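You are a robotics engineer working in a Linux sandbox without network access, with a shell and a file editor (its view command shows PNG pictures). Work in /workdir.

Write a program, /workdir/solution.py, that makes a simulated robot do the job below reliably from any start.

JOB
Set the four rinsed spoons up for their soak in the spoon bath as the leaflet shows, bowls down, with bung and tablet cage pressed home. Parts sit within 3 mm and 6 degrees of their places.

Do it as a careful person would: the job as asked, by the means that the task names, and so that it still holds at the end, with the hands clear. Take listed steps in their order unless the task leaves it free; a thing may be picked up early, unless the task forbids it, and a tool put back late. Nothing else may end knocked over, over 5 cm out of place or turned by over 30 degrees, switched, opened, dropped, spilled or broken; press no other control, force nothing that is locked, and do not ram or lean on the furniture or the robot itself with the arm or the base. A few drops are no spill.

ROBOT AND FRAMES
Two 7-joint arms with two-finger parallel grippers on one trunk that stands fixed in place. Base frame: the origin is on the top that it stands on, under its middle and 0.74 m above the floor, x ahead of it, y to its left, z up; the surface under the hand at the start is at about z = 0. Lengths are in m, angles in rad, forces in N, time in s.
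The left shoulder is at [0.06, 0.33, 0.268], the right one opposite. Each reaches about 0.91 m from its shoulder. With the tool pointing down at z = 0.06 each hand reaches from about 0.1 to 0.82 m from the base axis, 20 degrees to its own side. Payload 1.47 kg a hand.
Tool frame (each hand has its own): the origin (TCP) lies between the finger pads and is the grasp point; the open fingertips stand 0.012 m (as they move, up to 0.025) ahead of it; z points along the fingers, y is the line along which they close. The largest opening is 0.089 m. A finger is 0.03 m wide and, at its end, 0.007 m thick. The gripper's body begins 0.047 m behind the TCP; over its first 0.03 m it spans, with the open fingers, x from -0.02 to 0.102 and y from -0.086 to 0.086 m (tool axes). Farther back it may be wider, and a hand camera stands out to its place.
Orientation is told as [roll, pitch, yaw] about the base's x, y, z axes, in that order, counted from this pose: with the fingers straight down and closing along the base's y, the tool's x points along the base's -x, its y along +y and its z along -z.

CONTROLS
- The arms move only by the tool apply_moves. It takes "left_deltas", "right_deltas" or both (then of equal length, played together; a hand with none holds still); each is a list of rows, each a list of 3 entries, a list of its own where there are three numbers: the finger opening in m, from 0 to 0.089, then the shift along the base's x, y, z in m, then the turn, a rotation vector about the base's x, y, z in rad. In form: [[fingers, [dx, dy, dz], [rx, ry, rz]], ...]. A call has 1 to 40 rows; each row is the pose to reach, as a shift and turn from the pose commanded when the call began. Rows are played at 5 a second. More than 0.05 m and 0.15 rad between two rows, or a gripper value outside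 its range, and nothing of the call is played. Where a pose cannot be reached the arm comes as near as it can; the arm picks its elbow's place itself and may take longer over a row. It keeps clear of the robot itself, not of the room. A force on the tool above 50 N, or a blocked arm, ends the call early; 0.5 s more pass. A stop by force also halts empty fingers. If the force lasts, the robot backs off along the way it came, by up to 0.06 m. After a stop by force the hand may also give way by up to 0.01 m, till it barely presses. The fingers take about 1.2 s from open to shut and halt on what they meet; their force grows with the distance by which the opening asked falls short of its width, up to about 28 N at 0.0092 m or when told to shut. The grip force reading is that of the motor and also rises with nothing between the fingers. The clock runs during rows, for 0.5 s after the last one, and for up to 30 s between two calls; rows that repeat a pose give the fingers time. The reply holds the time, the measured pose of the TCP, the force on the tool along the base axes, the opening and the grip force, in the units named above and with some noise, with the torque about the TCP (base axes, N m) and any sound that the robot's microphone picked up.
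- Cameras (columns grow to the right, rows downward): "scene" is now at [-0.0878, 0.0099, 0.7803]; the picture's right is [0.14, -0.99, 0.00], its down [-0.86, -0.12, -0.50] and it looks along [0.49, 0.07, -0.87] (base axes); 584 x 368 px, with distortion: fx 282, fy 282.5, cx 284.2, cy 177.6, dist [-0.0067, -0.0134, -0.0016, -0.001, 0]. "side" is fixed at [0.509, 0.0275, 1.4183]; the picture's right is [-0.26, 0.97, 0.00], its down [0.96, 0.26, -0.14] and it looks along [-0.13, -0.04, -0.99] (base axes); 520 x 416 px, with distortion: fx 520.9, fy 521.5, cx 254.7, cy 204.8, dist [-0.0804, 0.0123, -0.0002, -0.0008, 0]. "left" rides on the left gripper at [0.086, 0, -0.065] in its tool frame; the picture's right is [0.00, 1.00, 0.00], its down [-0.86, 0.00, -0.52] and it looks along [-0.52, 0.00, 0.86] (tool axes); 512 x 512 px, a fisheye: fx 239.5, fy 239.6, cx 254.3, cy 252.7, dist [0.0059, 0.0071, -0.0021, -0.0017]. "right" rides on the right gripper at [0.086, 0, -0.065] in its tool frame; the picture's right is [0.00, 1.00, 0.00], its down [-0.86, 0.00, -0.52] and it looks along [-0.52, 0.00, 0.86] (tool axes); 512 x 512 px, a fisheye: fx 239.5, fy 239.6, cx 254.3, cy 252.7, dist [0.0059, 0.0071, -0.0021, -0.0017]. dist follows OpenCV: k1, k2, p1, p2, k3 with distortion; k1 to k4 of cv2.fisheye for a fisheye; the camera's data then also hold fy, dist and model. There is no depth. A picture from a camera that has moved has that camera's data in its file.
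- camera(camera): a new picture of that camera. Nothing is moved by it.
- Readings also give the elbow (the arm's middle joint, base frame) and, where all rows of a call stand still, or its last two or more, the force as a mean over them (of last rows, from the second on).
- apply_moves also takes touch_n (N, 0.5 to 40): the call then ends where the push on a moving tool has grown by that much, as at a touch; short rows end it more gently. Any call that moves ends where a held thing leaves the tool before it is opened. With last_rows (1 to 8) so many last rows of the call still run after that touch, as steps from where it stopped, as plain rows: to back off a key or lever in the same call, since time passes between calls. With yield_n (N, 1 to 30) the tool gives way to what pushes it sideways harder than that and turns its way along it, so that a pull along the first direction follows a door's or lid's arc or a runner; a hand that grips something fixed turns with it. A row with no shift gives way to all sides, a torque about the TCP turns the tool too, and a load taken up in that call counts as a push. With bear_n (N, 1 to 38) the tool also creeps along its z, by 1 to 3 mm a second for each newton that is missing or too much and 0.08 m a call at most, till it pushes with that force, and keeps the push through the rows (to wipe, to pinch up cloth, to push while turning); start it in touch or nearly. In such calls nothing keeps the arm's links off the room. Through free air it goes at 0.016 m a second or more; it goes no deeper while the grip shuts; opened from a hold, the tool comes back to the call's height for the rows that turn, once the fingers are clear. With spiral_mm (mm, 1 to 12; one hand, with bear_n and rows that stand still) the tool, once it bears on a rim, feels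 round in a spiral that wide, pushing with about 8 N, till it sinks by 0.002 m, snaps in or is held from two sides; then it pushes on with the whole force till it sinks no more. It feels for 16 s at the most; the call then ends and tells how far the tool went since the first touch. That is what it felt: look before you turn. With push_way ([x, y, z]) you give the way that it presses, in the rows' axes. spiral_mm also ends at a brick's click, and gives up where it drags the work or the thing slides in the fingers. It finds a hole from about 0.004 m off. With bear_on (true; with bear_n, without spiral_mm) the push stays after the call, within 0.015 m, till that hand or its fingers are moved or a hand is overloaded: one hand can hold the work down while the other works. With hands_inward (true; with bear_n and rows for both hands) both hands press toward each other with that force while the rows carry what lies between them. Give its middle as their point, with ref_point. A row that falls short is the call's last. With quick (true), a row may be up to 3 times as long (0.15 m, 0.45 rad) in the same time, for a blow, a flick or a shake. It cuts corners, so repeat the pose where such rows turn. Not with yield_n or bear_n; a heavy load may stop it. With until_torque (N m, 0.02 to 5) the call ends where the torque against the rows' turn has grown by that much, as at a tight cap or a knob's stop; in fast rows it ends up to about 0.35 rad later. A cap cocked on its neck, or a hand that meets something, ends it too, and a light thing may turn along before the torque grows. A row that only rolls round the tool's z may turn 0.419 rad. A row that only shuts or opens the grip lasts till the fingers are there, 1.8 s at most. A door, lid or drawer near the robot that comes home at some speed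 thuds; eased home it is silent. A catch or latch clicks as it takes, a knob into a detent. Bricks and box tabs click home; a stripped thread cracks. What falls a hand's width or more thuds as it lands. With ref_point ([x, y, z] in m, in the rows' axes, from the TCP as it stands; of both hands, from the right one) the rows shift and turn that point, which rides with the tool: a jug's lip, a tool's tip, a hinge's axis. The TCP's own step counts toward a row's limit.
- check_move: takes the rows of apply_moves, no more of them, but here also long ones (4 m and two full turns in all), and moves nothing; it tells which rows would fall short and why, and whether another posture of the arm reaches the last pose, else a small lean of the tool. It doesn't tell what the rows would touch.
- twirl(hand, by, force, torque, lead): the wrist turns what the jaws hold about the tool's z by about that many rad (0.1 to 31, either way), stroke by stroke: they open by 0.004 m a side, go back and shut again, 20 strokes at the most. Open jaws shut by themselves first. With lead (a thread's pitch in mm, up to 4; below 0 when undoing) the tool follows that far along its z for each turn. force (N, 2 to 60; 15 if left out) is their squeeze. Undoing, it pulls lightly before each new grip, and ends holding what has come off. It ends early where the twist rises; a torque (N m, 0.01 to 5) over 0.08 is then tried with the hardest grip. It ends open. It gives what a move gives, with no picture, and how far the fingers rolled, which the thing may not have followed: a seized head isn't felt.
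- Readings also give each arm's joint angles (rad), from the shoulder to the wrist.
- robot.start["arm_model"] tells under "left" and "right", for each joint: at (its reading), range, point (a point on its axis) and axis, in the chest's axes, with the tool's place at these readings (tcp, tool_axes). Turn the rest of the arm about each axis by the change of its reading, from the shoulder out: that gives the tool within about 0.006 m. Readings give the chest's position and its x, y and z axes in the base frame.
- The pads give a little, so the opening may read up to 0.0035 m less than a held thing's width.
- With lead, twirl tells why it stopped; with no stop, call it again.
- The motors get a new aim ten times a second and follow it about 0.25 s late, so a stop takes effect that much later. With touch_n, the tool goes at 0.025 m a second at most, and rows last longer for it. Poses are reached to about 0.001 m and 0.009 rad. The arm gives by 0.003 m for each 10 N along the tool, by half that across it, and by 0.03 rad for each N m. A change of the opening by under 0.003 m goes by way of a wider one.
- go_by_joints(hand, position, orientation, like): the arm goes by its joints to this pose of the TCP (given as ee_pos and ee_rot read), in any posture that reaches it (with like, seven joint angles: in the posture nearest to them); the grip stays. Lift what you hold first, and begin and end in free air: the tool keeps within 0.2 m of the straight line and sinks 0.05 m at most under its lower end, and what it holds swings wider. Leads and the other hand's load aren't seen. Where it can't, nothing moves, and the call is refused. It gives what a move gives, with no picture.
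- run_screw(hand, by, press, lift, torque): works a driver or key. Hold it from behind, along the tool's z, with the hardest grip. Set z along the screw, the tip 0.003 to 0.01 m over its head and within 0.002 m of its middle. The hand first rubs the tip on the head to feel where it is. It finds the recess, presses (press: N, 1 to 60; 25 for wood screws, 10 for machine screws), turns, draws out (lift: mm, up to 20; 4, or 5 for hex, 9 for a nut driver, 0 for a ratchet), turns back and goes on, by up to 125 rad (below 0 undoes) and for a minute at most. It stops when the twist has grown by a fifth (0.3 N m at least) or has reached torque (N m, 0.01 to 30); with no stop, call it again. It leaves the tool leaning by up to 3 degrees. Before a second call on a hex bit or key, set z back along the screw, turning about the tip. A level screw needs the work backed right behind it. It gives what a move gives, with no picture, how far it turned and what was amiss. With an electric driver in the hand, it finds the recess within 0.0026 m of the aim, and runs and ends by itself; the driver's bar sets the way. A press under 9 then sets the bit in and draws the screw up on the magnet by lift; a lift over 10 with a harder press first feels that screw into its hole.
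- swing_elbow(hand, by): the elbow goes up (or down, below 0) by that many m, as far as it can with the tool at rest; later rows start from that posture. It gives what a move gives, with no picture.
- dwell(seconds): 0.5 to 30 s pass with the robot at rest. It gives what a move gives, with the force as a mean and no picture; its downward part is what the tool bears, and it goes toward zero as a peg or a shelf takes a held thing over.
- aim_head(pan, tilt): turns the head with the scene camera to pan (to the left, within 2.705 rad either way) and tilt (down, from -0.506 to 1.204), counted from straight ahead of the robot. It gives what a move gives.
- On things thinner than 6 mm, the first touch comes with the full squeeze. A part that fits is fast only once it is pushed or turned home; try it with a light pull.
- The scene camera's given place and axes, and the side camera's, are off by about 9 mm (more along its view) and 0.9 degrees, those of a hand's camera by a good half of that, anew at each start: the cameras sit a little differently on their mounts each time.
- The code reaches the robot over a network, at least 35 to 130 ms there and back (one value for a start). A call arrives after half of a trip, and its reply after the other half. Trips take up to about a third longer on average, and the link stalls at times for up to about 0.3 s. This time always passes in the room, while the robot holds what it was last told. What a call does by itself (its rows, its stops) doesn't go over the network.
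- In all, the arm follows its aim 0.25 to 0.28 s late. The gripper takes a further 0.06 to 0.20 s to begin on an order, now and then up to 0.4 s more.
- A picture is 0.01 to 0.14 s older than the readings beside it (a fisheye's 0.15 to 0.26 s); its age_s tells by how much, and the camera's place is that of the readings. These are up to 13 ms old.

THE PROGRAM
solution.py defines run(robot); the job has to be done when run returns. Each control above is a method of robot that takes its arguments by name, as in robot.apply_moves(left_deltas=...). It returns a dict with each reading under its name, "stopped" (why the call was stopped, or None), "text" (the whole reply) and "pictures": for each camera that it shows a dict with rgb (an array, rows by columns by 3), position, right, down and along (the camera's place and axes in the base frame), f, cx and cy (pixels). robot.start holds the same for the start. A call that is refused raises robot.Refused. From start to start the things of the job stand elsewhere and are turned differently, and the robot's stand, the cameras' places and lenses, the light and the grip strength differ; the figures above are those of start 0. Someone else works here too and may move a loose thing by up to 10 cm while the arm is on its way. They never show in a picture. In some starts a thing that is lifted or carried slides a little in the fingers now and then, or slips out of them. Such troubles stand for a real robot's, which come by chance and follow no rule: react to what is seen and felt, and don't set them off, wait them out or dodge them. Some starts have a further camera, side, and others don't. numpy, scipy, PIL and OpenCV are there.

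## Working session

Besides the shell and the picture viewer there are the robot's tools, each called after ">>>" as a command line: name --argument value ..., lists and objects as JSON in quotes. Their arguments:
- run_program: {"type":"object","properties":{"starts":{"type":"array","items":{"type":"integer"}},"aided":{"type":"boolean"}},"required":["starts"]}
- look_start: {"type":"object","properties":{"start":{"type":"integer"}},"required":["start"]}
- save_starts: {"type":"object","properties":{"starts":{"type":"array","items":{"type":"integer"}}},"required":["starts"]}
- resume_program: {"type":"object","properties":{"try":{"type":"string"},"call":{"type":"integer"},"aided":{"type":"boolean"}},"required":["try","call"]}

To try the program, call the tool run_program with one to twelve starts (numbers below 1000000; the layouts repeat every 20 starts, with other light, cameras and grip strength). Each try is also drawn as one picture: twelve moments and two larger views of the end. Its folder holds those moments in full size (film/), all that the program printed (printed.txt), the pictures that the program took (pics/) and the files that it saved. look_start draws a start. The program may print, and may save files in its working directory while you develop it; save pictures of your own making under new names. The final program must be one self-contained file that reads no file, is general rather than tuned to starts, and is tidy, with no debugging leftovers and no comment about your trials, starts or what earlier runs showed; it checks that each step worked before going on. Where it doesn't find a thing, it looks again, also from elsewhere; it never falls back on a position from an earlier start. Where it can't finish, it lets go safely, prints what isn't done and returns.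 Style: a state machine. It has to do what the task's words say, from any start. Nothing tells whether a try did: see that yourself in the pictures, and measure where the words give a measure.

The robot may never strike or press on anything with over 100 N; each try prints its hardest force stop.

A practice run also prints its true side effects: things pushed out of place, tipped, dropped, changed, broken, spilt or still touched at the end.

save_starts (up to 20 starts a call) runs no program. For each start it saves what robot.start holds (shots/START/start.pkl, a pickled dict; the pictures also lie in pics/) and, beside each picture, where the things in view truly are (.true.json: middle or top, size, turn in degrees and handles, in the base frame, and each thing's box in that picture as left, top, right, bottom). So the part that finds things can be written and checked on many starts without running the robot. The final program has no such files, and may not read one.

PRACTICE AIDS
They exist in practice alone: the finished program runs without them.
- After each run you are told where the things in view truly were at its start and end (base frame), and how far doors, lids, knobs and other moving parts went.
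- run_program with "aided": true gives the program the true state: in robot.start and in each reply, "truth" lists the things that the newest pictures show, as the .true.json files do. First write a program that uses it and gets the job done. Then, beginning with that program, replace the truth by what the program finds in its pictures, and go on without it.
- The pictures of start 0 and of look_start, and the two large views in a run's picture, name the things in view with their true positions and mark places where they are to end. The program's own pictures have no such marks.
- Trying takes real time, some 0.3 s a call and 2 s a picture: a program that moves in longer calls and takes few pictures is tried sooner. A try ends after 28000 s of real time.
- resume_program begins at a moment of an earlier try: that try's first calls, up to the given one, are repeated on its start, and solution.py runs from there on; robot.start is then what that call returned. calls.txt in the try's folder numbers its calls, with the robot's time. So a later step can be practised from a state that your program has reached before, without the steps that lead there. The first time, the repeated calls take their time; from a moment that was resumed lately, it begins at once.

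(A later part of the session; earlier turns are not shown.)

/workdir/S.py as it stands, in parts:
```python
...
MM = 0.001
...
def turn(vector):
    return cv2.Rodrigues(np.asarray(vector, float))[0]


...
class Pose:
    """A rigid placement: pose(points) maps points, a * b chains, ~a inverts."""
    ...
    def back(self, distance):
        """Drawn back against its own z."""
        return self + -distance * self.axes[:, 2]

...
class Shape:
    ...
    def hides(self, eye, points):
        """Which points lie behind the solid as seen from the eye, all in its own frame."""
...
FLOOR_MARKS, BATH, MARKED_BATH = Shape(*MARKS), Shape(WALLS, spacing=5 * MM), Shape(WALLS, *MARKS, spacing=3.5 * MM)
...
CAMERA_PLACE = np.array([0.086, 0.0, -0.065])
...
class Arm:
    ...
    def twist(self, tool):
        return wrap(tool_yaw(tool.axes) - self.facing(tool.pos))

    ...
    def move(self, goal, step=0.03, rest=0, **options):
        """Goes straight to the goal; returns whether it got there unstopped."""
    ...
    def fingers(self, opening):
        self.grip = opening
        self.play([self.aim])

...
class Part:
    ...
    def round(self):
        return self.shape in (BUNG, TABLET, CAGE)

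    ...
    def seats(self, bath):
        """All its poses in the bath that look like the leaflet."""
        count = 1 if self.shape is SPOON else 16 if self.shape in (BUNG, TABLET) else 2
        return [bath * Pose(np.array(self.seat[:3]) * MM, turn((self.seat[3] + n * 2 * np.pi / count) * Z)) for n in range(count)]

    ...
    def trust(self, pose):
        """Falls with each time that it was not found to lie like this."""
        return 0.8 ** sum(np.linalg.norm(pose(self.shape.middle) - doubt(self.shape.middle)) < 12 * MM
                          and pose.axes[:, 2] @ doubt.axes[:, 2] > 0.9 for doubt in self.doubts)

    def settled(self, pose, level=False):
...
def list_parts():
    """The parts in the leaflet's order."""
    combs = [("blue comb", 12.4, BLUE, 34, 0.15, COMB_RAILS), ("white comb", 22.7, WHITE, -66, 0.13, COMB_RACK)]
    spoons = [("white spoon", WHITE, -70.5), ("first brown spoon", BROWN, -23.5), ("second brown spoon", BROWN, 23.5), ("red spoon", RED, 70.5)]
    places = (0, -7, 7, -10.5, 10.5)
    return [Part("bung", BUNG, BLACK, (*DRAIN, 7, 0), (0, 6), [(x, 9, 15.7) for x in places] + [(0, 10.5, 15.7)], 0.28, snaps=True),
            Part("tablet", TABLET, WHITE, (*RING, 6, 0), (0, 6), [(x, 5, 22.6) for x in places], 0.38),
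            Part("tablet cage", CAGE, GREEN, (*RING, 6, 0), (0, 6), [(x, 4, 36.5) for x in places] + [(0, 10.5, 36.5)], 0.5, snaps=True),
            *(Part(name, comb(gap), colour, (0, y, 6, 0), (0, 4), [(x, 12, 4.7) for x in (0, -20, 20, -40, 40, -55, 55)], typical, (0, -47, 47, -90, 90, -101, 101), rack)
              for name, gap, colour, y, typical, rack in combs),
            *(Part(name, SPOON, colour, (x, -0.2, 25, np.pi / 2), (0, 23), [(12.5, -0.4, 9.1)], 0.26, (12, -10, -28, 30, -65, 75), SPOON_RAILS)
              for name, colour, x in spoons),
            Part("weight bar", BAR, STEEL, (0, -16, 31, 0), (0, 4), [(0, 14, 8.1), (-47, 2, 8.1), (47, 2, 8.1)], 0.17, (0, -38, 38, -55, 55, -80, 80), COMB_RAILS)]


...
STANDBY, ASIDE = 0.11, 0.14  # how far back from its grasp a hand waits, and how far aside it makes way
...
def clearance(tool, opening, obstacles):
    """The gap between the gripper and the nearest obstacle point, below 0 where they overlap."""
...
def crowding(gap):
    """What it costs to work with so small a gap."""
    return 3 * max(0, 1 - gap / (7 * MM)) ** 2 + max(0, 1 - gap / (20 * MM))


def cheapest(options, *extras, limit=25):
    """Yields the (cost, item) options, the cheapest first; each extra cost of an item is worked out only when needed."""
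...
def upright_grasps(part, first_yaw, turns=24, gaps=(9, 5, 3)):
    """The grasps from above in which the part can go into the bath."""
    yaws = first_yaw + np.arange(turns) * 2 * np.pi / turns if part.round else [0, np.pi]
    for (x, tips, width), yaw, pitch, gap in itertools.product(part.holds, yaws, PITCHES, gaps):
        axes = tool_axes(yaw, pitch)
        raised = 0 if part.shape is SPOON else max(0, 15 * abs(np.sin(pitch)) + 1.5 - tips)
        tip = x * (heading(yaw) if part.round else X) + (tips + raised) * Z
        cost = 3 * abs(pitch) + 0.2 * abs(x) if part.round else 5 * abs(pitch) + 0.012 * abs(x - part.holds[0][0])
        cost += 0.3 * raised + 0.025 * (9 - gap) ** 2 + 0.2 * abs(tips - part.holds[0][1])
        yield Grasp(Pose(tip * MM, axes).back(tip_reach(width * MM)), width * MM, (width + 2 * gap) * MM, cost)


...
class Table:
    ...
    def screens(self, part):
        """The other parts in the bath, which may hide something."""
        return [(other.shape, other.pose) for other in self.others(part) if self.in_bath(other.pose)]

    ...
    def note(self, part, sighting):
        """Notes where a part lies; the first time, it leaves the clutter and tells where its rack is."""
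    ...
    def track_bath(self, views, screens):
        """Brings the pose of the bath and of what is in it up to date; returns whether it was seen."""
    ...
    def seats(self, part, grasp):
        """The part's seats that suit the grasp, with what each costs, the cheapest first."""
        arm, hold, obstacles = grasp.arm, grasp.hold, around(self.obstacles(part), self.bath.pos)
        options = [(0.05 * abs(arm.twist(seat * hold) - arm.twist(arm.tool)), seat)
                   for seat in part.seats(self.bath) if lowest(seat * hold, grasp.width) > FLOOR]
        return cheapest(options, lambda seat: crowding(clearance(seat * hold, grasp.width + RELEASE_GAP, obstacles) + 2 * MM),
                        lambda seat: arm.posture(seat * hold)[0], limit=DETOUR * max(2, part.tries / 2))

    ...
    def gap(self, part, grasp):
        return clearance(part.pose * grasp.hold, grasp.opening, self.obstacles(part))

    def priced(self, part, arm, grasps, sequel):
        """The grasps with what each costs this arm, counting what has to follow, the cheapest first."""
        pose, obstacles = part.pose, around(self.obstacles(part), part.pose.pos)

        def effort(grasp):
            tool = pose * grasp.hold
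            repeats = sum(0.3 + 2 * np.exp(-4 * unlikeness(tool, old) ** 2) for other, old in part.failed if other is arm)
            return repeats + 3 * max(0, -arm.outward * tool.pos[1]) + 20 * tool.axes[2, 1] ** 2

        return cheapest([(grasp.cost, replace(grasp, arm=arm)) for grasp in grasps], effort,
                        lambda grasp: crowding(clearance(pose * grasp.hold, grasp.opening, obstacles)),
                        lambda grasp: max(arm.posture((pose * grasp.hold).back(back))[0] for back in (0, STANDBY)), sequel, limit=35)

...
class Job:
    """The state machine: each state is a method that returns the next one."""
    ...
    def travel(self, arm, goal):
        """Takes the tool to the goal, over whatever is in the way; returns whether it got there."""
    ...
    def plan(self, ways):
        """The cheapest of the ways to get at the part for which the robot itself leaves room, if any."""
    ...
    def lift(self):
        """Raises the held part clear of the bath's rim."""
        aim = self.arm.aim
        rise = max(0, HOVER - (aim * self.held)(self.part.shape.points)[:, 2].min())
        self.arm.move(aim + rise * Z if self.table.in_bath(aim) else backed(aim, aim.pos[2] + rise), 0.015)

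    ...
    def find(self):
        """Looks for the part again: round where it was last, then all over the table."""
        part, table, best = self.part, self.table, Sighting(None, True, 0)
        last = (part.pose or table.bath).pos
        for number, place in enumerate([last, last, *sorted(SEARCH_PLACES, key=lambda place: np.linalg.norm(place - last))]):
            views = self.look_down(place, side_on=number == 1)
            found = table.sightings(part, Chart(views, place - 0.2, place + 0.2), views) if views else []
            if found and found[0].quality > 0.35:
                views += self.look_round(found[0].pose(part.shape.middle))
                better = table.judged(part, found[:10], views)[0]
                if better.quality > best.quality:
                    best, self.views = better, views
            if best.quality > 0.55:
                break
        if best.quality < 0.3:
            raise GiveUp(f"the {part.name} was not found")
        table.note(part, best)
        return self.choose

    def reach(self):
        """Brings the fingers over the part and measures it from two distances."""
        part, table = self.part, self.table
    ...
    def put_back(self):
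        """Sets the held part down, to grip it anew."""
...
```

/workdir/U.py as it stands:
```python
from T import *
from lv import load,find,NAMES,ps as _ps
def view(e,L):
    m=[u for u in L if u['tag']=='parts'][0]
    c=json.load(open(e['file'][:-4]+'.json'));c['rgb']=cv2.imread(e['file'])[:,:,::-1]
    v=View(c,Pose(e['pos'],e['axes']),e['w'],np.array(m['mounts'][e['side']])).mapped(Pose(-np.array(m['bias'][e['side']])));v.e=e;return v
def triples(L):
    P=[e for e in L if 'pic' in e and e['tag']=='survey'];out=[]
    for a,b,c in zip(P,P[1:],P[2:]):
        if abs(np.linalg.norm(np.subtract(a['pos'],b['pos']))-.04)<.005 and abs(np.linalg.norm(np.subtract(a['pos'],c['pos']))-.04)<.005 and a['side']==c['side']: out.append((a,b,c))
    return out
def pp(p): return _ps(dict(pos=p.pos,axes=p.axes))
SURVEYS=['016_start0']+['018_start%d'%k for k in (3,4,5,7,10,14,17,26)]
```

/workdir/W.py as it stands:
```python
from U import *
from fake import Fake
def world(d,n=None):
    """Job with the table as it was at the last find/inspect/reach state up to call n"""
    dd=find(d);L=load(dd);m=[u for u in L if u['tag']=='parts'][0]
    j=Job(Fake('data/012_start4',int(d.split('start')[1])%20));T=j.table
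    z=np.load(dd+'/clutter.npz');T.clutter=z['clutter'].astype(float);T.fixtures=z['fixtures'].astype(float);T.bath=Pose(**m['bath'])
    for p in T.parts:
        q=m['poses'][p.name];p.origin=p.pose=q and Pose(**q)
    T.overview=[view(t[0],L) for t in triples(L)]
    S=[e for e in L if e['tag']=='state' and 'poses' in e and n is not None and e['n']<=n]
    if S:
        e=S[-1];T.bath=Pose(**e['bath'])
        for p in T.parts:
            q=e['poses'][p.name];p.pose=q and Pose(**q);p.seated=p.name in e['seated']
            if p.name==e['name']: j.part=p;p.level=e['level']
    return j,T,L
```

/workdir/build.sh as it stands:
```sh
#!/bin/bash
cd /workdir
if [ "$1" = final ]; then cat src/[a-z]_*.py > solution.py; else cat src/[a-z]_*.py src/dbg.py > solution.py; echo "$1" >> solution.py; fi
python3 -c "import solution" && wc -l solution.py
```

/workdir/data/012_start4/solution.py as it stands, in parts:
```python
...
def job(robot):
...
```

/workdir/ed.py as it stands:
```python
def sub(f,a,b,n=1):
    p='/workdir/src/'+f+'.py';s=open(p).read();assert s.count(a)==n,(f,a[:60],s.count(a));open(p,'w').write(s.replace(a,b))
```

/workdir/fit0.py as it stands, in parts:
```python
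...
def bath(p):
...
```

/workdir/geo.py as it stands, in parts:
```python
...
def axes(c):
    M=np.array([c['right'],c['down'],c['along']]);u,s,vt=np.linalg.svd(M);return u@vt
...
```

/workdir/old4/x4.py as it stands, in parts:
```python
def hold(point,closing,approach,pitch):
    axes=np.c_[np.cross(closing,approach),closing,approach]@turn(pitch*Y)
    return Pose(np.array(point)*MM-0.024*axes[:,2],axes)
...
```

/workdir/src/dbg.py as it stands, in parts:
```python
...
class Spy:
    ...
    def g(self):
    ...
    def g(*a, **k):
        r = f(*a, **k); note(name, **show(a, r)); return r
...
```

```bash
cd /workdir; python3 lv.py 028_start77 0 125 | grep -vE "check|pic [0-9]+ [lr]$|go_by" | cut -c1-200 | head -90
```

```text
0 == choose first brown spoon [ 279.9 -100.6    0. ] y-0.3 t0.0
0 == reach first brown spoon [ 279.9 -100.6    0. ] y-0.3 t0.0
   plan right [ 292.4 -100.7   24.6] [12.5  0.  24.6] gap -7
   plan right [ 292.  -100.8   28.3] [12.1 -0.1 28.3] gap 8
7 apply r t1495 [ 292.  -101.3  148.3] [0.0, -0.0, 1.56] w0.2 [ 0.8 -0.5  0.7]
8 apply r t1495 [ 291.9 -101.8  138.3] [-0.0, -0.0, 1.57] w0.2 [-0.3  0.5 -0.2]
   refine first brown spoon [282.1 -96.2   0.1] y1.2 t0.0 0.07
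10 == withdraw first brown spoon 
10 == retreat first brown spoon 
11 apply r t1497 [ 292.  -100.8  140.5] [0.0, -0.0, 1.57] w0.2 [-1.2 -0.2 -0.3]
11 == find first brown spoon [ 279.9 -100.6    0. ] y-0.3 t0.0
12 apply r t1499 [ 291.5 -101.5  282.1] [-0.0, -0.0, 1.57] w0.2 [ 1.1  0.5 -0.4]
16 apply l t1507 [220.5  47.6 217.7] [-0.0, 0.44, 2.18] w88.9 [ 0.5 -1.4  0.2]
17 apply l t1508 [243.4  19.6 143.7] [0.01, 0.45, 2.18] w88.9 [ 0.2  0.1 -0.4]
20 apply l t1511 [297.6 -11.  143.9] [0.0, 0.45, 2.18] w88.9 [ 0.4 -0.1 -0.3]
23 apply l t1513 [295.1  49.8 145. ] [0.0, 0.45, 2.18] w88.9 [-0.8  0.1 -0.1]
   sight first brown spoon | 1.70 [ 284.3 -152.7   22.7] y-0.0 t0.0 | 1.64 [ 284.5 -152.9   22.5] y-0.2 t3.8 | 1.45 [ 284.3 -152.1   28.3] y0.2 t169.6
28 apply l t1535 [ 200.2 -153.1  144.8] [0.0, 0.0, 0.0] w88.9 [0.  0.4 0.2]
29 apply l t1536 [ 200.1 -152.6  103.4] [0.0, 0.0, 0.0] w88.9 [ 0.1 -0.1 -0.9]
34 apply l t1541 [ 320.4 -229.1  104.3] [0.0, -0.0, 2.01] w88.9 [ 0.1  0.8 -0.2]
39 apply l t1546 [338.8 -86.8 105.3] [0.0, 0.0, -2.28] w88.9 [-0.1  0.1 -0.8]
   sight first brown spoon | 1.54 [ 284.3 -152.7   22.7] y-0.0 t0.1 | 1.50 [ 284.3 -152.8   22.6] y-0.0 t1.0 | 1.16 [ 284.4 -152.4   28. ] y0.1 t170.6
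41 == choose first brown spoon [ 284.3 -152.7   23. ] y-0.0 t0.0
41 == reach first brown spoon [ 284.3 -152.7   23. ] y-0.0 t0.0
42 apply l t1550 [338.4 -88.4 279.2] [0.0, 0.0, -2.28] w88.9 [-0.5  0.2  0.1]
   plan right [ 296.8 -152.7   47.6] [12.5  0.  24.6] gap 4
48 apply r t1558 [ 296.5 -152.   221.7] [0.0, 0.0, 0.0] w26.8 [ 0.2 -0.6  0.1]
49 apply r t1559 [ 295.3 -151.8  159.4] [0.0, 0.0, -0.0] w26.8 [-0.2 -0.1 -0.8]
   refine first brown spoon [ 282.9 -153.4   22.5] y-0.0 t0.0 0.79
52 apply r t1564 [ 295.9 -153.9   96.8] [0.0, 0.0, -0.0] w26.8 [ 0.  -0.2 -0.1] {'touch_n': 5}
   refine first brown spoon [ 282.8 -153.5   22.3] y-0.0 t0.0 0.78
54 == grip first brown spoon [ 282.8 -153.5   22.3] y-0.0 t0.0
55 apply r t1565 [ 295.4 -152.6   92.4] [0.0, 0.0, 0.0] w26.8 [-0.5 -0.1  0.3]
56 apply r t1568 [ 295.8 -153.8   47. ] [0.0, 0.0, 0.0] w26.8 [-0.2  0.  -0.5] {'touch_n': 4}
57 apply r t1570 [ 295.8 -153.7   47. ] [-0.0, 0.0, 0.0] w8.7 [-0.3 -0.2  0.2]
58 apply r t1570 [ 295.8 -153.7   47. ] [-0.0, 0.0, 0.0] w8.7 [-0.5  0.9 -0.5]
58 == put_back first brown spoon 
59 apply r t1572 [ 294.5 -154.4  109.2] [-0.0, -0.0, 0.0] w0.1 [-1.1  0.2  0.4] stopped in row 5 (right hand):
59 == dropped first brown spoon 
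59 == find first brown spoon [ 281.6 -154.5   84.5] y0.0 t0.2
62 apply r t1574 [ 293.5 -154.4  145.1] [-0.0, -0.0, 0.0] w78.4 [ 0.  -0.5  0.4]
63 apply r t1578 [ 272.7 -229.1  143.4] [-0.0, 0.45, -1.28] w88.8 [-0.3  0.3 -0.2]
66 apply r t1580 [ 326.8 -260.7  144. ] [-0.0, 0.45, -1.28] w88.8 [ 0.   0.  -0.3]
69 apply r t1583 [ 325.4 -197.5  145.2] [-0.0, 0.44, -1.28] w88.8 [ 0.6 -0.4 -0.2]
   sight first brown spoon | 1.80 [ 281.8 -153.8   23.3] y0.1 t0.1 | 1.56 [ 281.7 -153.5   23.3] y0.1 t4.2 | 1.28 [ 281.5 -154.1   29.3] y0.0 t174.2
79 apply r t1601 [ 340.6 -254.5  280.4] [0.0, 0.45, -1.28] w88.8 [-0.3  0.9  0.5]
82 apply r t1608 [ 300.5 -235.6  107.4] [0.0, -0.0, 1.81] w88.8 [0.5 0.4 0.3]
87 apply r t1613 [ 348.3 -100.7  105.9] [-0.0, -0.0, -2.47] w88.8 [ 0.4 -0.2  0.3]
92 apply r t1618 [ 207.3 -115.2  106.5] [0.0, -0.0, -0.47] w88.8 [ 0.4 -0.6  0.9]
   sight first brown spoon | 1.67 [ 282.1 -153.7   23. ] y0.1 t0.0 | 1.45 [ 282.1 -153.7   23. ] y0.1 t0.2 | 1.01 [ 282.  -153.8   28.7] y0.1 t179.3
94 == choose first brown spoon [ 282.1 -153.7   23. ] y0.1 t0.0
94 == inspect first brown spoon 
97 apply r t1621 [ 206.6 -115.3  144. ] [0.0, 0.0, -0.47] w88.8 [-0.7  0.3  0.2]
98 apply r t1626 [246.1 -51.7 144.2] [-0.0, 0.45, -2.24] w88.8 [ 0.3  1.  -0.2]
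101 apply r t1628 [298.1 -82.7 146. ] [-0.0, 0.45, -2.24] w88.8 [ 0.4 -0.2 -0.2]
104 apply r t1630 [299.  -20.9 144.6] [0.0, 0.45, -2.24] w88.8 [0.1 0.5 0.2]
   bath True [264.   31.9  -0.2] y-86.8 t0.1
   refine white spoon [265.2 100.6  25.2] y3.1 t0.2 0.67
106 == choose first brown spoon [ 282.1 -153.7   23. ] y0.1 t0.0
106 == reach white spoon [265.2 100.6  25.2] y3.1 t0.2
107 apply r t1634 [262.5 -66.4 279.4] [-0.0, 0.45, -2.24] w88.8 [0.5 0.4 0.2]
   plan left [277.6 101.3  49.9] [12.5  0.  24.6] gap -1
   plan {'none': True}
113 apply l t1640 [277.5 100.7 219.2] [0.0, -0.0, 0.05] w26.5 [0.  0.6 0. ]
114 apply l t1641 [278.7 102.1 159.8] [0.0, 0.0, 0.06] w26.5 [-0.1  0.1 -0.9]
   refine white spoon [267.  100.8  25.3] y3.1 t0.2 0.72
117 apply l t1646 [278.8 101.3  98.8] [0.0, -0.0, 0.06] w26.5 [-0.3 -0.1 -0.8] {'touch_n': 5}
   refine white spoon [266.8 100.6  25.5] y3.2 t0.2 0.69
119 == grip white spoon [266.8 100.6  25.5] y3.2 t0.2
120 apply l t1648 [278.9 101.8  94.7] [0.0, -0.0, 0.06] w26.5 [ 0.1 -1.  -0.3]
121 apply l t1650 [279.3 100.9  65.1] [0.0, -0.0, 0.05] w26.5 [ 0.3 -0.3  1.7] {'touch_n': 4} stopped in row 10 (left hand):
121 == retreat white spoon 
122 apply l t1652 [279.  101.8 140.3] [-0.0, -0.0, 0.06] w26.5 [-0.3 -0.9  0.2]
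122 == choose white spoon [266.8 100.6  25.5] y3.2 t0.2
122 == inspect white spoon 
122 == choose white spoon [266.8 100.6  25.5] y3.2 t0.2
122 == reach white spoon [266.8 100.6  25.5] y3.2 t0.2
123 apply l t1653 [277.5 100.6 280.2] [-0.0, -0.0, 0.05] w26.5 [ 0.2 -0.7 -1.5]
```

```bash
cd /workdir; cat > tmp_e.py <<'EOF'
from ed import sub
sub('f_plan', '''        cost = 3 * abs(pitch) + 0.2 * abs(x) if part.round else 5 * abs(pitch) + 0.012 * abs(x - part.holds[0][0])
''', '''        cost = (3 if part.round else 5) * abs(pitch) + (0.012 if part.spans_bath else 0.18) * abs(x - part.holds[0][0])
''')
sub('e_parts', "[(12.5, -0.4, 9.1)]", "[(x, -0.4, 9.1) for x in (12.5, 6, -3)]")
sub('g_table', '''        return cheapest([(grasp.cost, replace(grasp, arm=arm)) for grasp in grasps], effort,
                        lambda grasp: crowding(clearance(pose * grasp.hold, grasp.opening, obstacles)),
''', '''        def hidden(grasp):
            eye = (~self.bath * pose * grasp.hold).back(STANDBY)(CAMERA_PLACE)
            return 3 * np.mean(BATH.hides(eye, (~self.bath * pose)(part.shape.skin[:30]))) ** 2

        return cheapest([(grasp.cost, replace(grasp, arm=arm)) for grasp in grasps], effort,
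                        lambda grasp: crowding(clearance(pose * grasp.hold, grasp.opening, obstacles)), hidden,
''')
EOF
python3 tmp_e.py
cat > tmp_place.py <<'EOF'

_old_run = run
def run(robot):
    def script(job):
        T = job.table
        def until(state, stop):
            for _ in range(40):
                if state.__name__ in stop: return state
                state = state()
            return state
        for index, places in TESTS:
            for k, p in enumerate(T.parts): p.seated = k != index; p.snaps |= p.seated
            T.parts[index].snaps = False; job.inspect = lambda: (setattr(job, 'unsure', False), job.choose)[1]
            state = until(job.choose, ('carry',))
            for x, y, yaw, z in places:
                arm = job.arm; job.lift()
                pose = T.bath * Pose([x * MM, y * MM, z * MM], turn(yaw * Z))
                tool = min((pose * Pose(axes=turn(a * Z)) * ~job.held for a in (0, np.pi)), key=lambda t: abs(arm.twist(t)))
                job.travel(arm, tool + 0.06 * Z); arm.move(tool, 0.006, touch_n=3); arm.fingers(0.03); arm.move(arm.aim + 0.08 * Z)
                state = until(job.dropped, ('carry', 'finish'))
            job.put_back()
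    Job.run = script
    _old_run(robot)
EOF
python3 - <<'EOF'
from W import *
j,T,L=world('026_start77',101)
print(pp(T.bath))
for p in T.parts: print(p.name, pp(~T.bath*p.pose))
EOF
```

```text
[264.2  32.5   0. ] y-87.0 t0.2
bung [156.  -78.5  -0.3] y86.9 t0.2
tablet [139.4 200.5  -0.7] y87.0 t0.2
tablet cage [-152.4  218.8    0.1] y106.6 t0.2
blue comb [-147.5   27.9    4.4] y87.1 t0.2
white comb [-192.4   30.4    4.5] y87.0 t0.2
white spoon [240.    6.5  22.3] y87.1 t0.2
first brown spoon [185.1   9.1  22.5] y87.0 t0.2
second brown spoon [350.1   0.4  22. ] y87.0 t0.2
red spoon [295.1   3.2  22.2] y87.0 t0.2
weight bar [-270.1   -8.     0.8] y105.2 t0.2
```

View /workdir/runs/028_start77/film.png

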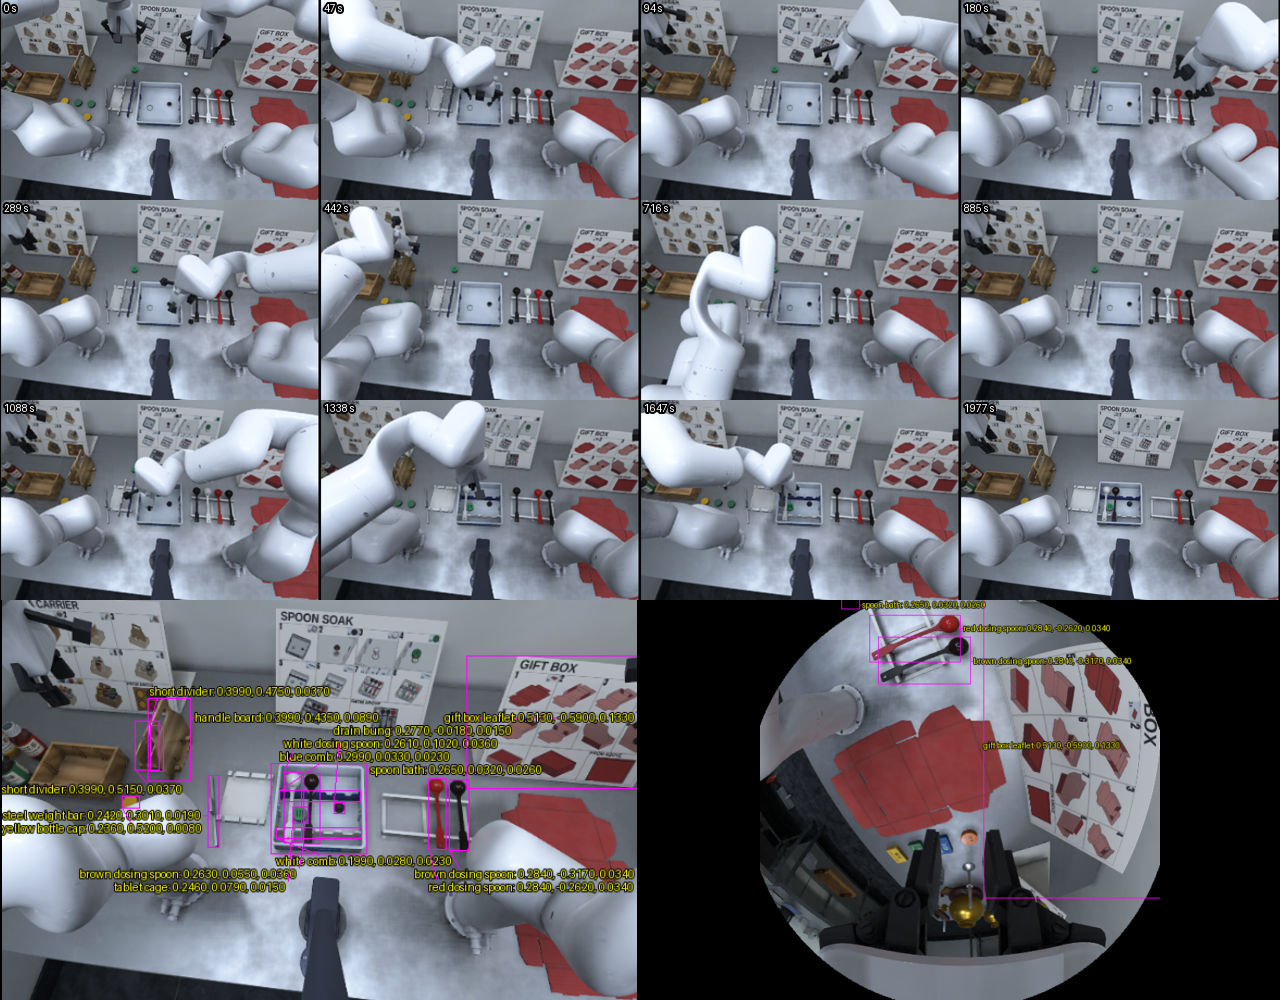

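```bash
cd /workdir; ./build.sh "RUN, CALL, TESTS = '026_start77', 101, [(0, []), (6, [(131, 10, 1.57, 42), (0, 133, 0, 42), (-20, 85, 0, 45)]), (3, [(10, 128, 0, 30), (0, 0, 0.3, 20)])]"; cat tmp_resume.py tmp_place.py >> solution.py; python3 -c "import solution"
```

```text
1833 solution.py
```

>>> resume_program --try "026_start77" --call 101

```text
start 77: the program ran to its end; ended at 1537 s after 907 calls; force stops 0; side effects: none; picture: runs/029_start77/film.png
truly, at the start (base frame, m): spoon bath middle [0.265, 0.032, 0.026], turned -87.0 degrees; sterilising tablet middle [0.472, -0.097, 0.007], turned 83.0 degrees; blue comb middle [0.284, 0.18, 0.021], turned 0.0 degrees; white comb middle [0.284, 0.225, 0.021], turned 0.0 degrees; steel weight bar middle [0.242, 0.301, 0.019], turned 18.0 degrees; white dosing spoon middle [0.284, -0.207, 0.034], turned 0.0 degrees; brown dosing spoon middle [0.284, -0.317, 0.034], turned 0.0 degrees; brown dosing spoon middle [0.284, -0.152, 0.034], turned 0.0 degrees; red dosing spoon middle [0.284, -0.262, 0.034], turned 0.0 degrees; drain bung middle [0.194, -0.128, 0.008], turned 107.0 degrees; tablet cage middle [0.474, 0.195, 0.009], turned -163.0 degrees; handle board middle [0.399, 0.435, 0.089], turned 0.0 degrees; spoon soak leaflet middle [0.624, -0.026, 0.133], turned -91.0 degrees; short divider middle [0.399, 0.475, 0.037], turned 0.0 degrees; green bottle cap middle [0.236, 0.38, 0.008], turned 90.0 degrees; short divider middle [0.399, 0.515, 0.037], turned 0.0 degrees
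truly, at the end (base frame, m): spoon bath middle [0.258, 0.033, 0.026], turned -87.0 degrees; sterilising tablet middle [0.472, -0.097, 0.007], turned 83.0 degrees; blue comb middle [0.42, -0.121, 0.017], turned 90.0 degrees; white comb middle [0.284, 0.225, 0.021], turned 0.0 degrees; steel weight bar middle [0.242, 0.301, 0.019], turned 18.0 degrees; white dosing spoon middle [0.284, -0.207, 0.034], turned 0.0 degrees; brown dosing spoon middle [0.284, -0.317, 0.034], turned 0.0 degrees; brown dosing spoon middle [0.342, 0.057, 0.041], turned 96.0 degrees; red dosing spoon middle [0.284, -0.262, 0.034], turned 0.0 degrees; drain bung middle [0.53, 0.3, 0.008], turned 171.0 degrees; tablet cage middle [0.474, 0.195, 0.009], turned -163.0 degrees; spoon soak leaflet middle [0.624, -0.026, 0.133], turned -91.0 degrees; gift box leaflet middle [0.513, -0.59, 0.133], turned -90.0 degrees; red gift box left lid wing middle [0.27, -0.455, 0.002], turned to 0.0 degrees (shut 90.0, open 0.0); red gift box lid middle [0.267, -0.57, 0.002], turned to -0.0 degrees (shut 90.0, open 0.0); red gift box lid flap middle [0.351, -0.57, 0.002], turned to 0.0 degrees (shut 90.0, open 0.0)
truly, parts that move: red gift box left lid wing turns from 90 (shut) to 0 (open) degrees: 0 at the start, 0 to 0 on the way, 0 at the end; red gift box lid turns from 90 (shut) to 0 (open) degrees: -0 at the start, -0 to -0 on the way, -0 at the end; red gift box lid flap turns from 90 (shut) to 0 (open) degrees: 0 at the start, 0 to 0 on the way, 0 at the end; red gift box left back ear turns from 90 (shut) to 0 (open) degrees: 0 at the start, 0 to 0 on the way, 0 at the end; red gift box left side turns from 90 (shut) to 0 (open) degrees: 0 at the start, 0 to 0 on the way, 0 at the end; red gift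 box left front ear turns from 90 (shut) to 0 (open) degrees: -0 at the start, -0 to -0 on the way, -0 at the end; red gift box back wall turns from 90 (shut) to 0 (open) degrees: -0 at the start, -0 to -0 on the way, -0 at the end
```

```bash
cd /workdir; python3 lv.py 029_start77; python3 lv.py 029_start77 0 1000 | grep -A7 "== slide" | cut -c1-200 | head -70
```

```text
bung@0: reach(l p0.0 x-5 g3) 0.33 0.37 grip put_back
first brown spoon@25: reach(r p0.0 x12 g5) 0.79 0.79 grip dropped find q1.70/t0 q1.37/t0 reach(r p0.0 x12 g-8)(l DRAG[-120.    0.] p0.0 x-9 g9) 0.78 0.71 slide find q1.49/t0 q1.28/t0 reach(l PINCH p0.0 x75 g14) 0.76 0.77 grip offer take_over 0.61 0.59 dropped find q1.70/t0 q1.42/t0 reach(l p0.0 x12 g-8)(r DRAG[77. 21.] p0.0 x-9 g12) 0.58 0.45 slide find q1.89/t0 q1.78/t0 reach(l p0.0 x12 g3) 0.77 0.77 grip dropped find q1.57/t16 q1.35/t15 reach(l p-0.3 x12 g4) 0.56 0.49 grip withdraw retreat find q1.30/t16 q1.13/t15 reach(r p-0.3 x12 g4) 0.62 0.62 grip withdraw retreat find q1.04/t17 q0.89/t16 reach(r p0.3 x12 g4) 0.59 0.64 grip withdraw retreat find q0.83/t16 q0.73/t15 reach(l p0.3 x12 g4) 0.56 0.53 grip withdraw retreat find q0.67/t16 q0.58/t15 reach(l p-0.3 x12 g4)(none) 0.57 0.51 grip withdraw retreat find q0.54/t16 q0.46/t15 q0.48/t16 q0.42/t15 q0.53/t15 q0.43/t15 q0.53/t55 q0.31/t55 q0.33/t166 q0.37/t57 q0.26/t57 refused702 q0.10/t0 q0.22/t56 refused739 q0.07/t0 q0.31/t49 put_back
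blue comb@764: reach(l p0.0 x0 g8) 0.61 0.64 grip dropped find q2.51/t0 q2.30/t0 reach(l p0.0 x0 g-6)(none) 0.70 0.72 grip dropped find q1.70/t13 q1.68/t13 reach(l p-0.2 x0 g25) 0.47 0.40 grip put_back
96 == slide first brown spoon 
97 apply l t266 [ 291.8 -101.7   39.9] [0.0, 0.0, 1.6] w0.1 [ 0.2 -0.3  0.4] {'touch_n': 3}
98 apply l t269 [ 292.2 -101.2   27.8] [0.0, 0.0, 1.6] w0.1 [ 0.2 -0.1  0.9] {'touch_n': 2} stopped in row 11 (left hand):
99 apply l t274 [ 198.9 -100.8   27.6] [-0.0, 0.0, 1.6] w0.1 [0.9 0.  3. ] {'bear_n': 4}
100 apply l t276 [ 171.7 -100.7   27.8] [0.0, 0.0, 1.6] w0.1 [ 0.5 -0.3  3. ] {'bear_n': 4}
101 apply l t278 [ 171.4 -100.3  138.8] [0.0, 0.0, 1.6] w0.1 [ 0.3 -0.2 -0.4]
101 == find first brown spoon [ 283.1 -101.3   -0.6] y-178.2 t0.1
102 check every row is in reach
--
233 == slide first brown spoon 
234 apply r t471 [408.7  47.8  40.3] [0.0, 0.0, -0.07] w0.0 [0.  0.4 0.3] {'touch_n': 3}
235 apply r t474 [408.6  48.4  27.6] [0.0, 0.0, -0.07] w0.0 [ 0.7 -0.6  0.6] {'touch_n': 2} stopped in row 11 (right hand)
236 apply r t478 [486.5  68.6  24.5] [0.0, 0.0, -0.08] w0.0 [-0.7 -0.4  2.8] {'bear_n': 4}
237 apply r t481 [486.1  69.  136.8] [0.0, 0.0, -0.08] w0.0 [-0.3 -0.3 -0.1]
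237 == find first brown spoon [398.8  39.8  -0.3] y-94.0 t0.1
238 check every row is in reach
239 check every row is in reach
```

```bash
cd /workdir; python3 lv.py 029_start77 295 480 | grep -vE "check|pic [0-9]+ [lr]$|go_by" | grep -E "==|plan|refine|sight|touch|w[0-9]\.|w[12][0-9]\." | cut -c1-210 | head -70
```

```text
295 == dropped first brown spoon 
295 == find first brown spoon [349.6  58.8 131.4] y93.4 t0.2
   sight first brown spoon | 1.57 [345.2  61.6  30.9] y95.8 t16.1 | 0.34 [263.6 140.5  45.4] y-5.5 t3.7 | 0.28 [515.9 -45.3  18.3] y-92.1 t51.6
   sight first brown spoon | 1.35 [345.1  61.4  30.6] y95.7 t15.5 | 0.31 [263.  138.3  49.7] y-3.9 t2.6 | 0.13 [348.1  56.6  35.6] y103.2 t61.6
325 == choose first brown spoon [345.1  61.4  30.6] y95.7 t15.5
325 == choose first brown spoon [345.1  61.4  30.6] y95.7 t15.5
325 == reach first brown spoon [345.1  61.4  30.6] y95.7 t15.5
   plan left [344.   66.8  57.6] [12.5  0.  24.6] gap 4
332 apply l t628 [341.9  23.2 219.7] [-0.03, -0.27, 1.67] w15.4 [ 0.2  0.3 -0.3]
333 apply l t629 [344.8  37.9 162.3] [-0.03, -0.27, 1.67] w15.4 [-0.2 -0.3 -0.4]
   refine first brown spoon [345.1  61.4  30.6] y95.7 t15.5 0.56
336 apply l t633 [344.3  54.3 104.9] [-0.03, -0.27, 1.67] w15.4 [ 0.7 -0.1 -0.5] {'touch_n': 5}
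   refine first brown spoon [345.   61.4  30.6] y95.7 t15.6 0.49
338 == grip first brown spoon [345.   61.4  30.6] y95.7 t15.6
339 apply l t635 [346.8  54.4 101.1] [0.01, -0.27, 1.67] w15.4 [ 0.5 -0.6 -0.3]
340 apply l t638 [345.8  64.5  69.5] [0.01, -0.27, 1.67] w15.4 [-1.4  0.1  1.5] {'touch_n': 4} stopped in row 10 (left hand):
340 == withdraw first brown spoon 
340 == retreat first brown spoon 
341 apply l t639 [348.   45.3 140.4] [0.01, -0.27, 1.67] w15.4 [0.5 0.3 0.1]
341 == find first brown spoon [345.   61.4  30.6] y95.7 t15.6
342 apply l t641 [352.   11.8 279.6] [0.02, -0.27, 1.67] w15.4 [-0.2  0.6 -0.3]
   sight first brown spoon | 1.30 [345.3  61.3  31.2] y95.8 t16.3 | 0.37 [263.2 134.3  47.6] y0.1 t47.3 | 0.32 [348.5  56.6  35.7] y102.3 t62.4
   sight first brown spoon | 1.13 [345.1  61.2  30.7] y95.7 t15.4 | 0.28 [263.3 138.4  48.6] y-4.4 t2.0 | 0.28 [263.1 133.5  47.4] y0.7 t36.4
372 == choose first brown spoon [345.1  61.2  30.7] y95.7 t15.4
372 == choose first brown spoon [345.1  61.2  30.7] y95.7 t15.4
372 == reach first brown spoon [345.1  61.2  30.7] y95.7 t15.4
   plan right [344.1  66.7  57.7] [12.5  0.  24.6] gap 4
382 apply r t695 [262.4  75.4 280.2] [0.0, 0.0, -0.2] w14.4 [ 0.1  0.5 -0.5]
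385 apply r t702 [344.5  34.1 165.3] [-0.02, -0.27, 1.66] w14.4 [ 0.4  0.4 -0.2]
   refine first brown spoon [345.3  61.2  30.6] y95.7 t15.5 0.62
388 apply r t706 [344.5  55.  105.4] [-0.02, -0.27, 1.67] w14.4 [ 0.2  0.2 -0.1] {'touch_n': 5}
   refine first brown spoon [345.2  61.   30.6] y95.7 t15.4 0.62
390 == grip first brown spoon [345.2  61.   30.6] y95.7 t15.4
391 apply r t708 [344.4  55.7 100.2] [-0.01, -0.27, 1.67] w14.4 [-0.1 -0.4  0. ]
392 apply r t711 [344.2  64.2  69.2] [-0.01, -0.27, 1.67] w14.4 [ 0.5  1.  -0.2] {'touch_n': 4} stopped in row 11 (right hand)
392 == withdraw first brown spoon 
392 == retreat first brown spoon 
393 apply r t712 [346.2  42.5 140.4] [-0.01, -0.27, 1.67] w14.4 [-0.2  0.  -0.2]
393 == find first brown spoon [345.2  61.   30.6] y95.7 t15.4
   sight first brown spoon | 1.04 [345.3  61.4  30.9] y95.7 t16.6 | 0.46 [346.2  61.2  30.1] y95.6 t24.6 | 0.36 [263.4 139.4  47. ] y-4.9 t2.7
   sight first brown spoon | 0.89 [345.1  61.3  30.4] y95.7 t15.5 | 0.46 [345.3  61.1  30.3] y95.7 t15.8 | 0.32 [263.1 137.7  49.8] y-3.6 t1.3
424 == choose first brown spoon [345.1  61.3  30.4] y95.7 t15.5
424 == choose first brown spoon [345.1  61.3  30.4] y95.7 t15.5
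424 == reach first brown spoon [345.1  61.3  30.4] y95.7 t15.5
   plan right [343.9  66.7  57.5] [12.5  0.  24.6] gap 4
429 apply r t768 [261.5  73.6 164.9] [-0.0, -0.0, -0.2] w28.8 [ 0.1 -0.1  0.8]
430 apply r t771 [343.7  37.3 164.1] [0.03, 0.27, -1.48] w14.5 [ 0.1 -0.2 -0.5]
   refine first brown spoon [345.2  61.3  30.4] y95.7 t15.5 0.59
433 apply r t775 [343.8  53.6 105.9] [0.03, 0.27, -1.47] w14.5 [ 1.1 -0.2 -0.3] {'touch_n': 5}
   refine first brown spoon [345.1  61.3  30.5] y95.7 t15.4 0.64
435 == grip first brown spoon [345.1  61.3  30.5] y95.7 t15.4
436 apply r t778 [344.   55.8 101.2] [0.02, 0.27, -1.47] w14.5 [ 1.6 -0.3  0.6]
437 apply r t780 [343.9  62.7  68.6] [0.02, 0.27, -1.47] w14.5 [-0.3 -1.  -0.4] {'touch_n': 4} stopped in row 11 (right hand)
437 == withdraw first brown spoon 
437 == retreat first brown spoon 
438 apply r t782 [344.5  42.6 139.9] [0.02, 0.27, -1.47] w14.5 [-0.8 -0.2 -0.2]
438 == find first brown spoon [345.1  61.3  30.5] y95.7 t15.4
   sight first brown spoon | 0.83 [345.2  61.5  30.3] y95.7 t15.7 | 0.37 [263.1 134.3  47.6] y0.2 t46.8 | 0.34 [263.4 139.5  46.7] y-5.0 t2.9
   sight first brown spoon | 0.73 [345.1  61.4  30.5] y95.7 t15.3 | 0.32 [263.  137.5  50. ] y-3.6 t1.1 | 0.27 [263.1 133.6  47.4] y0.7 t36.6
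466 == choose first brown spoon [345.1  61.4  30.5] y95.7 t15.3
466 == choose first brown spoon [345.1  61.4  30.5] y95.7 t15.3
466 == reach first brown spoon [345.1  61.4  30.5] y95.7 t15.3
   plan left [344.   66.8  57.5] [12.5  0.  24.6] gap 4
473 apply l t839 [340.1  76.5 233.5] [0.01, 0.24, -1.79] w15.4 [-0.7 -1.   0.2]
474 apply l t840 [346.   21.2 219.5] [0.02, 0.27, -1.48] w15.4 [-0.9  0.2  0.5]
475 apply l t841 [345.5  38.5 163.7] [0.02, 0.27, -1.47] w15.4 [ 0.3 -0.2 -0.3]
   refine first brown spoon [345.2  61.4  30.5] y95.6 t15.5 0.56
478 apply l t845 [343.   54.2 105.6] [0.04, 0.27, -1.47] w15.4 [-0.8 -0.2 -0.2] {'touch_n': 5}
   refine first brown spoon [345.2  61.3  30.3] y95.6 t15.6 0.53
480 == grip first brown spoon [345.2  61.3  30.3] y95.6 t15.6
```

```bash
cd /workdir; cat > tmp_e.py <<'EOF'
from ed import sub
sub('e_parts', '''        return 0.8 ** sum(np.linalg.norm(pose(self.shape.middle) - doubt(self.shape.middle)) < 12 * MM
                          and pose.axes[:, 2] @ doubt.axes[:, 2] > 0.9 for doubt in self.doubts)
''', '''        times = sum(np.linalg.norm(pose(self.shape.middle) - doubt(self.shape.middle)) < 12 * MM
                    and pose.axes[:, 2] @ doubt.axes[:, 2] > 0.9 for doubt in self.doubts)
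        return 0.8 ** min(times, 4)
''')
sub('h_job', '''        table.note(part, best)
        return self.choose
''', '''        table.note(part, best)
        if np.linalg.norm(part.pose.pos - table.bath.pos) < 0.17:
            table.track_bath(self.views[:3], table.screens(None))
        return self.choose
''')
EOF
python3 tmp_e.py; ./build.sh "INJECT, COUNT, SKIP, MOST_TRIES, UNTIL = ['comb','spoon','bar','bung','tablet'], 3, True, 14, None"; python3 - <<'EOF'
from W import *
for run in ('026_start67','026_start77','026_start65','026_start72'):
    j,T,L=world(run,101)
    for p in T.parts:
        j.part=p;t=time.time();g=j.plan(T.grasps);tool=p.pose*g.hold
        old=[e for e in L if e['tag']=='plan' and e['part']==p.name]
        print(run,p.name,g.arm.side,(g.hold.pos*1000).round(),round((g.opening-g.width)*500),'p%.1f gap %.1f'%(np.arcsin(tool.axes[2,0]),1000*T.gap(p,g)),'%.1fs'%(time.time()-t), '| old',old and (old[0]['side'],np.round(np.array(old[0]['hold']['pos'])*1000),round((old[0]['opening']-old[0]['width'])*500)))
        p.pose=p.seats(T.bath)[0];p.seated=True
EOF
```

```text
1836 solution.py
026_start67 bung right [ 0.  0. 34.] 9 p0.0 gap 6.4 0.6s | old ('right', array([ 0.,  0., 34.]), 9)
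026_start67 tablet left [ 0.  0. 30.] 9 p0.0 gap 7.9 16.4s | old ('left', array([ 0.,  0., 30.]), 9)
026_start67 tablet cage right [ 0.  0. 28.] 9 p0.0 gap 9.6 19.3s | old []
026_start67 blue comb left [ 0.  0. 37.] 5 p0.0 gap 4.7 0.3s | old []
026_start67 white comb left [ 0.  0. 37.] 9 p0.0 gap 11.7 0.4s | old []
026_start67 white spoon right [12.  0. 25.] 9 p0.0 gap 5.5 0.4s | old []
026_start67 first brown spoon right [12.  0. 25.] 9 p0.0 gap 5.5 0.2s | old []
026_start67 second brown spoon right [12.  0. 25.] 9 p0.0 gap 5.5 0.6s | old []
026_start67 red spoon right [12.  0. 25.] 9 p0.0 gap 5.5 0.6s | old []
026_start67 weight bar left [ 0.  0. 39.] 9 p0.0 gap 13.9 0.2s | old []
026_start77 bung left [-5.  9. 34.] 9 p0.0 gap 2.6 1.9s | old ('right', array([ 0.,  5., 34.]), 5)
026_start77 tablet right [ 0.  0. 30.] 9 p0.0 gap 7.0 0.5s | old ('right', array([ 0.,  0., 30.]), 9)
026_start77 tablet cage left [ 0.  0. 28.] 9 p0.0 gap 16.3 0.6s | old ('left', array([ 0.,  0., 28.]), 9)
026_start77 blue comb left [ 0.  0. 37.] 9 p0.0 gap 8.4 0.3s | old ('left', array([ 0.,  0., 37.]), 9)
026_start77 white comb left [ 0.  0. 37.] 9 p0.0 gap 11.7 0.4s | old ('left', array([ 0.,  0., 37.]), 9)
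026_start77 white spoon right [12.  0. 25.] 9 p0.0 gap 5.5 0.4s | old ('right', array([12.,  0., 25.]), 9)
026_start77 first brown spoon right [12.  0. 25.] 9 p0.0 gap 5.5 0.2s | old ('right', array([12.,  0., 25.]), 9)
026_start77 second brown spoon right [12.  0. 25.] 9 p0.0 gap 5.5 0.6s | old []
026_start77 red spoon right [12.  0. 25.] 9 p0.0 gap 5.5 0.5s | old []
026_start77 weight bar left [ 5. -0. 38.] 9 p-0.2 gap 5.1 0.4s | old []
026_start65 bung left [ 0.  0. 34.] 5 p0.0 gap 2.7 1.5s | old ('left', array([ 0.,  0., 34.]), 5)
026_start65 tablet left [ 0.  0. 30.] 9 p0.0 gap 0.8 1.3s | old ('left', array([ 0.,  0., 30.]), 9)
026_start65 tablet cage left [-7.  1. 28.] 9 p0.0 gap 9.1 15.9s | old ('left', array([-7.,  1., 28.]), 9)
026_start65 blue comb right [ 0.  0. 37.] 5 p0.0 gap 4.8 0.8s | old ('right', array([ 0.,  0., 37.]), 5)
026_start65 white comb left [25. -0. 36.] 9 p-0.2 gap 7.8 1.5s | old ('left', array([25., -0., 36.]), 9)
026_start65 white spoon right [12.  0. 25.] 9 p0.0 gap 5.5 0.4s | old ('right', array([12.,  0., 25.]), 9)
026_start65 first brown spoon right [12.  0. 25.] 9 p0.0 gap 5.5 0.2s | old ('right', array([12.,  0., 25.]), 9)
026_start65 second brown spoon left [12.  0. 25.] 9 p0.0 gap 5.5 0.6s | old ('left', array([12.,  0., 25.]), 9)
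026_start65 red spoon right [12.  0. 25.] 9 p0.0 gap 5.5 0.6s | old ('right', array([12.,  0., 25.]), 9)
026_start65 weight bar left [ 5. -0. 38.] 9 p-0.2 gap 9.7 0.3s | old ('left', array([ 5., -0., 38.]), 9)
026_start72 bung left [ 0.  0. 34.] 9 p0.0 gap 13.8 0.7s | old ('left', array([ 0.,  0., 34.]), 9)
026_start72 tablet left [ 0.  0. 30.] 9 p0.0 gap 7.9 0.5s | old ('left', array([ 0.,  0., 30.]), 9)
026_start72 tablet cage left [ 0.  0. 28.] 9 p0.0 gap 20.6 38.7s | old ('left', array([ 0.,  0., 28.]), 9)
026_start72 blue comb left [ 0.  0. 37.] 9 p0.0 gap 7.8 0.2s | old ('left', array([ 0.,  0., 37.]), 9)
026_start72 white comb left [ 0.  0. 37.] 9 p0.0 gap 11.7 0.3s | old ('left', array([ 0.,  0., 37.]), 9)
026_start72 white spoon right [12.  0. 25.] 9 p0.0 gap 5.5 0.3s | old ('right', array([12.,  0., 25.]), 9)
026_start72 first brown spoon right [12.  0. 25.] 9 p0.0 gap 5.5 0.3s | old ('right', array([12.,  0., 25.]), 9)
026_start72 second brown spoon right [12.  0. 25.] 9 p0.0 gap 5.5 1.3s | old ('right', array([12.,  0., 25.]), 9)
026_start72 red spoon right [12.  0. 25.] 9 p0.0 gap 5.5 0.4s | old ('right', array([12.,  0., 25.]), 9)
026_start72 weight bar left [ 0.  0. 39.] 9 p0.0 gap 13.9 0.2s | old ('left', array([ 0.,  0., 39.]), 9)
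```

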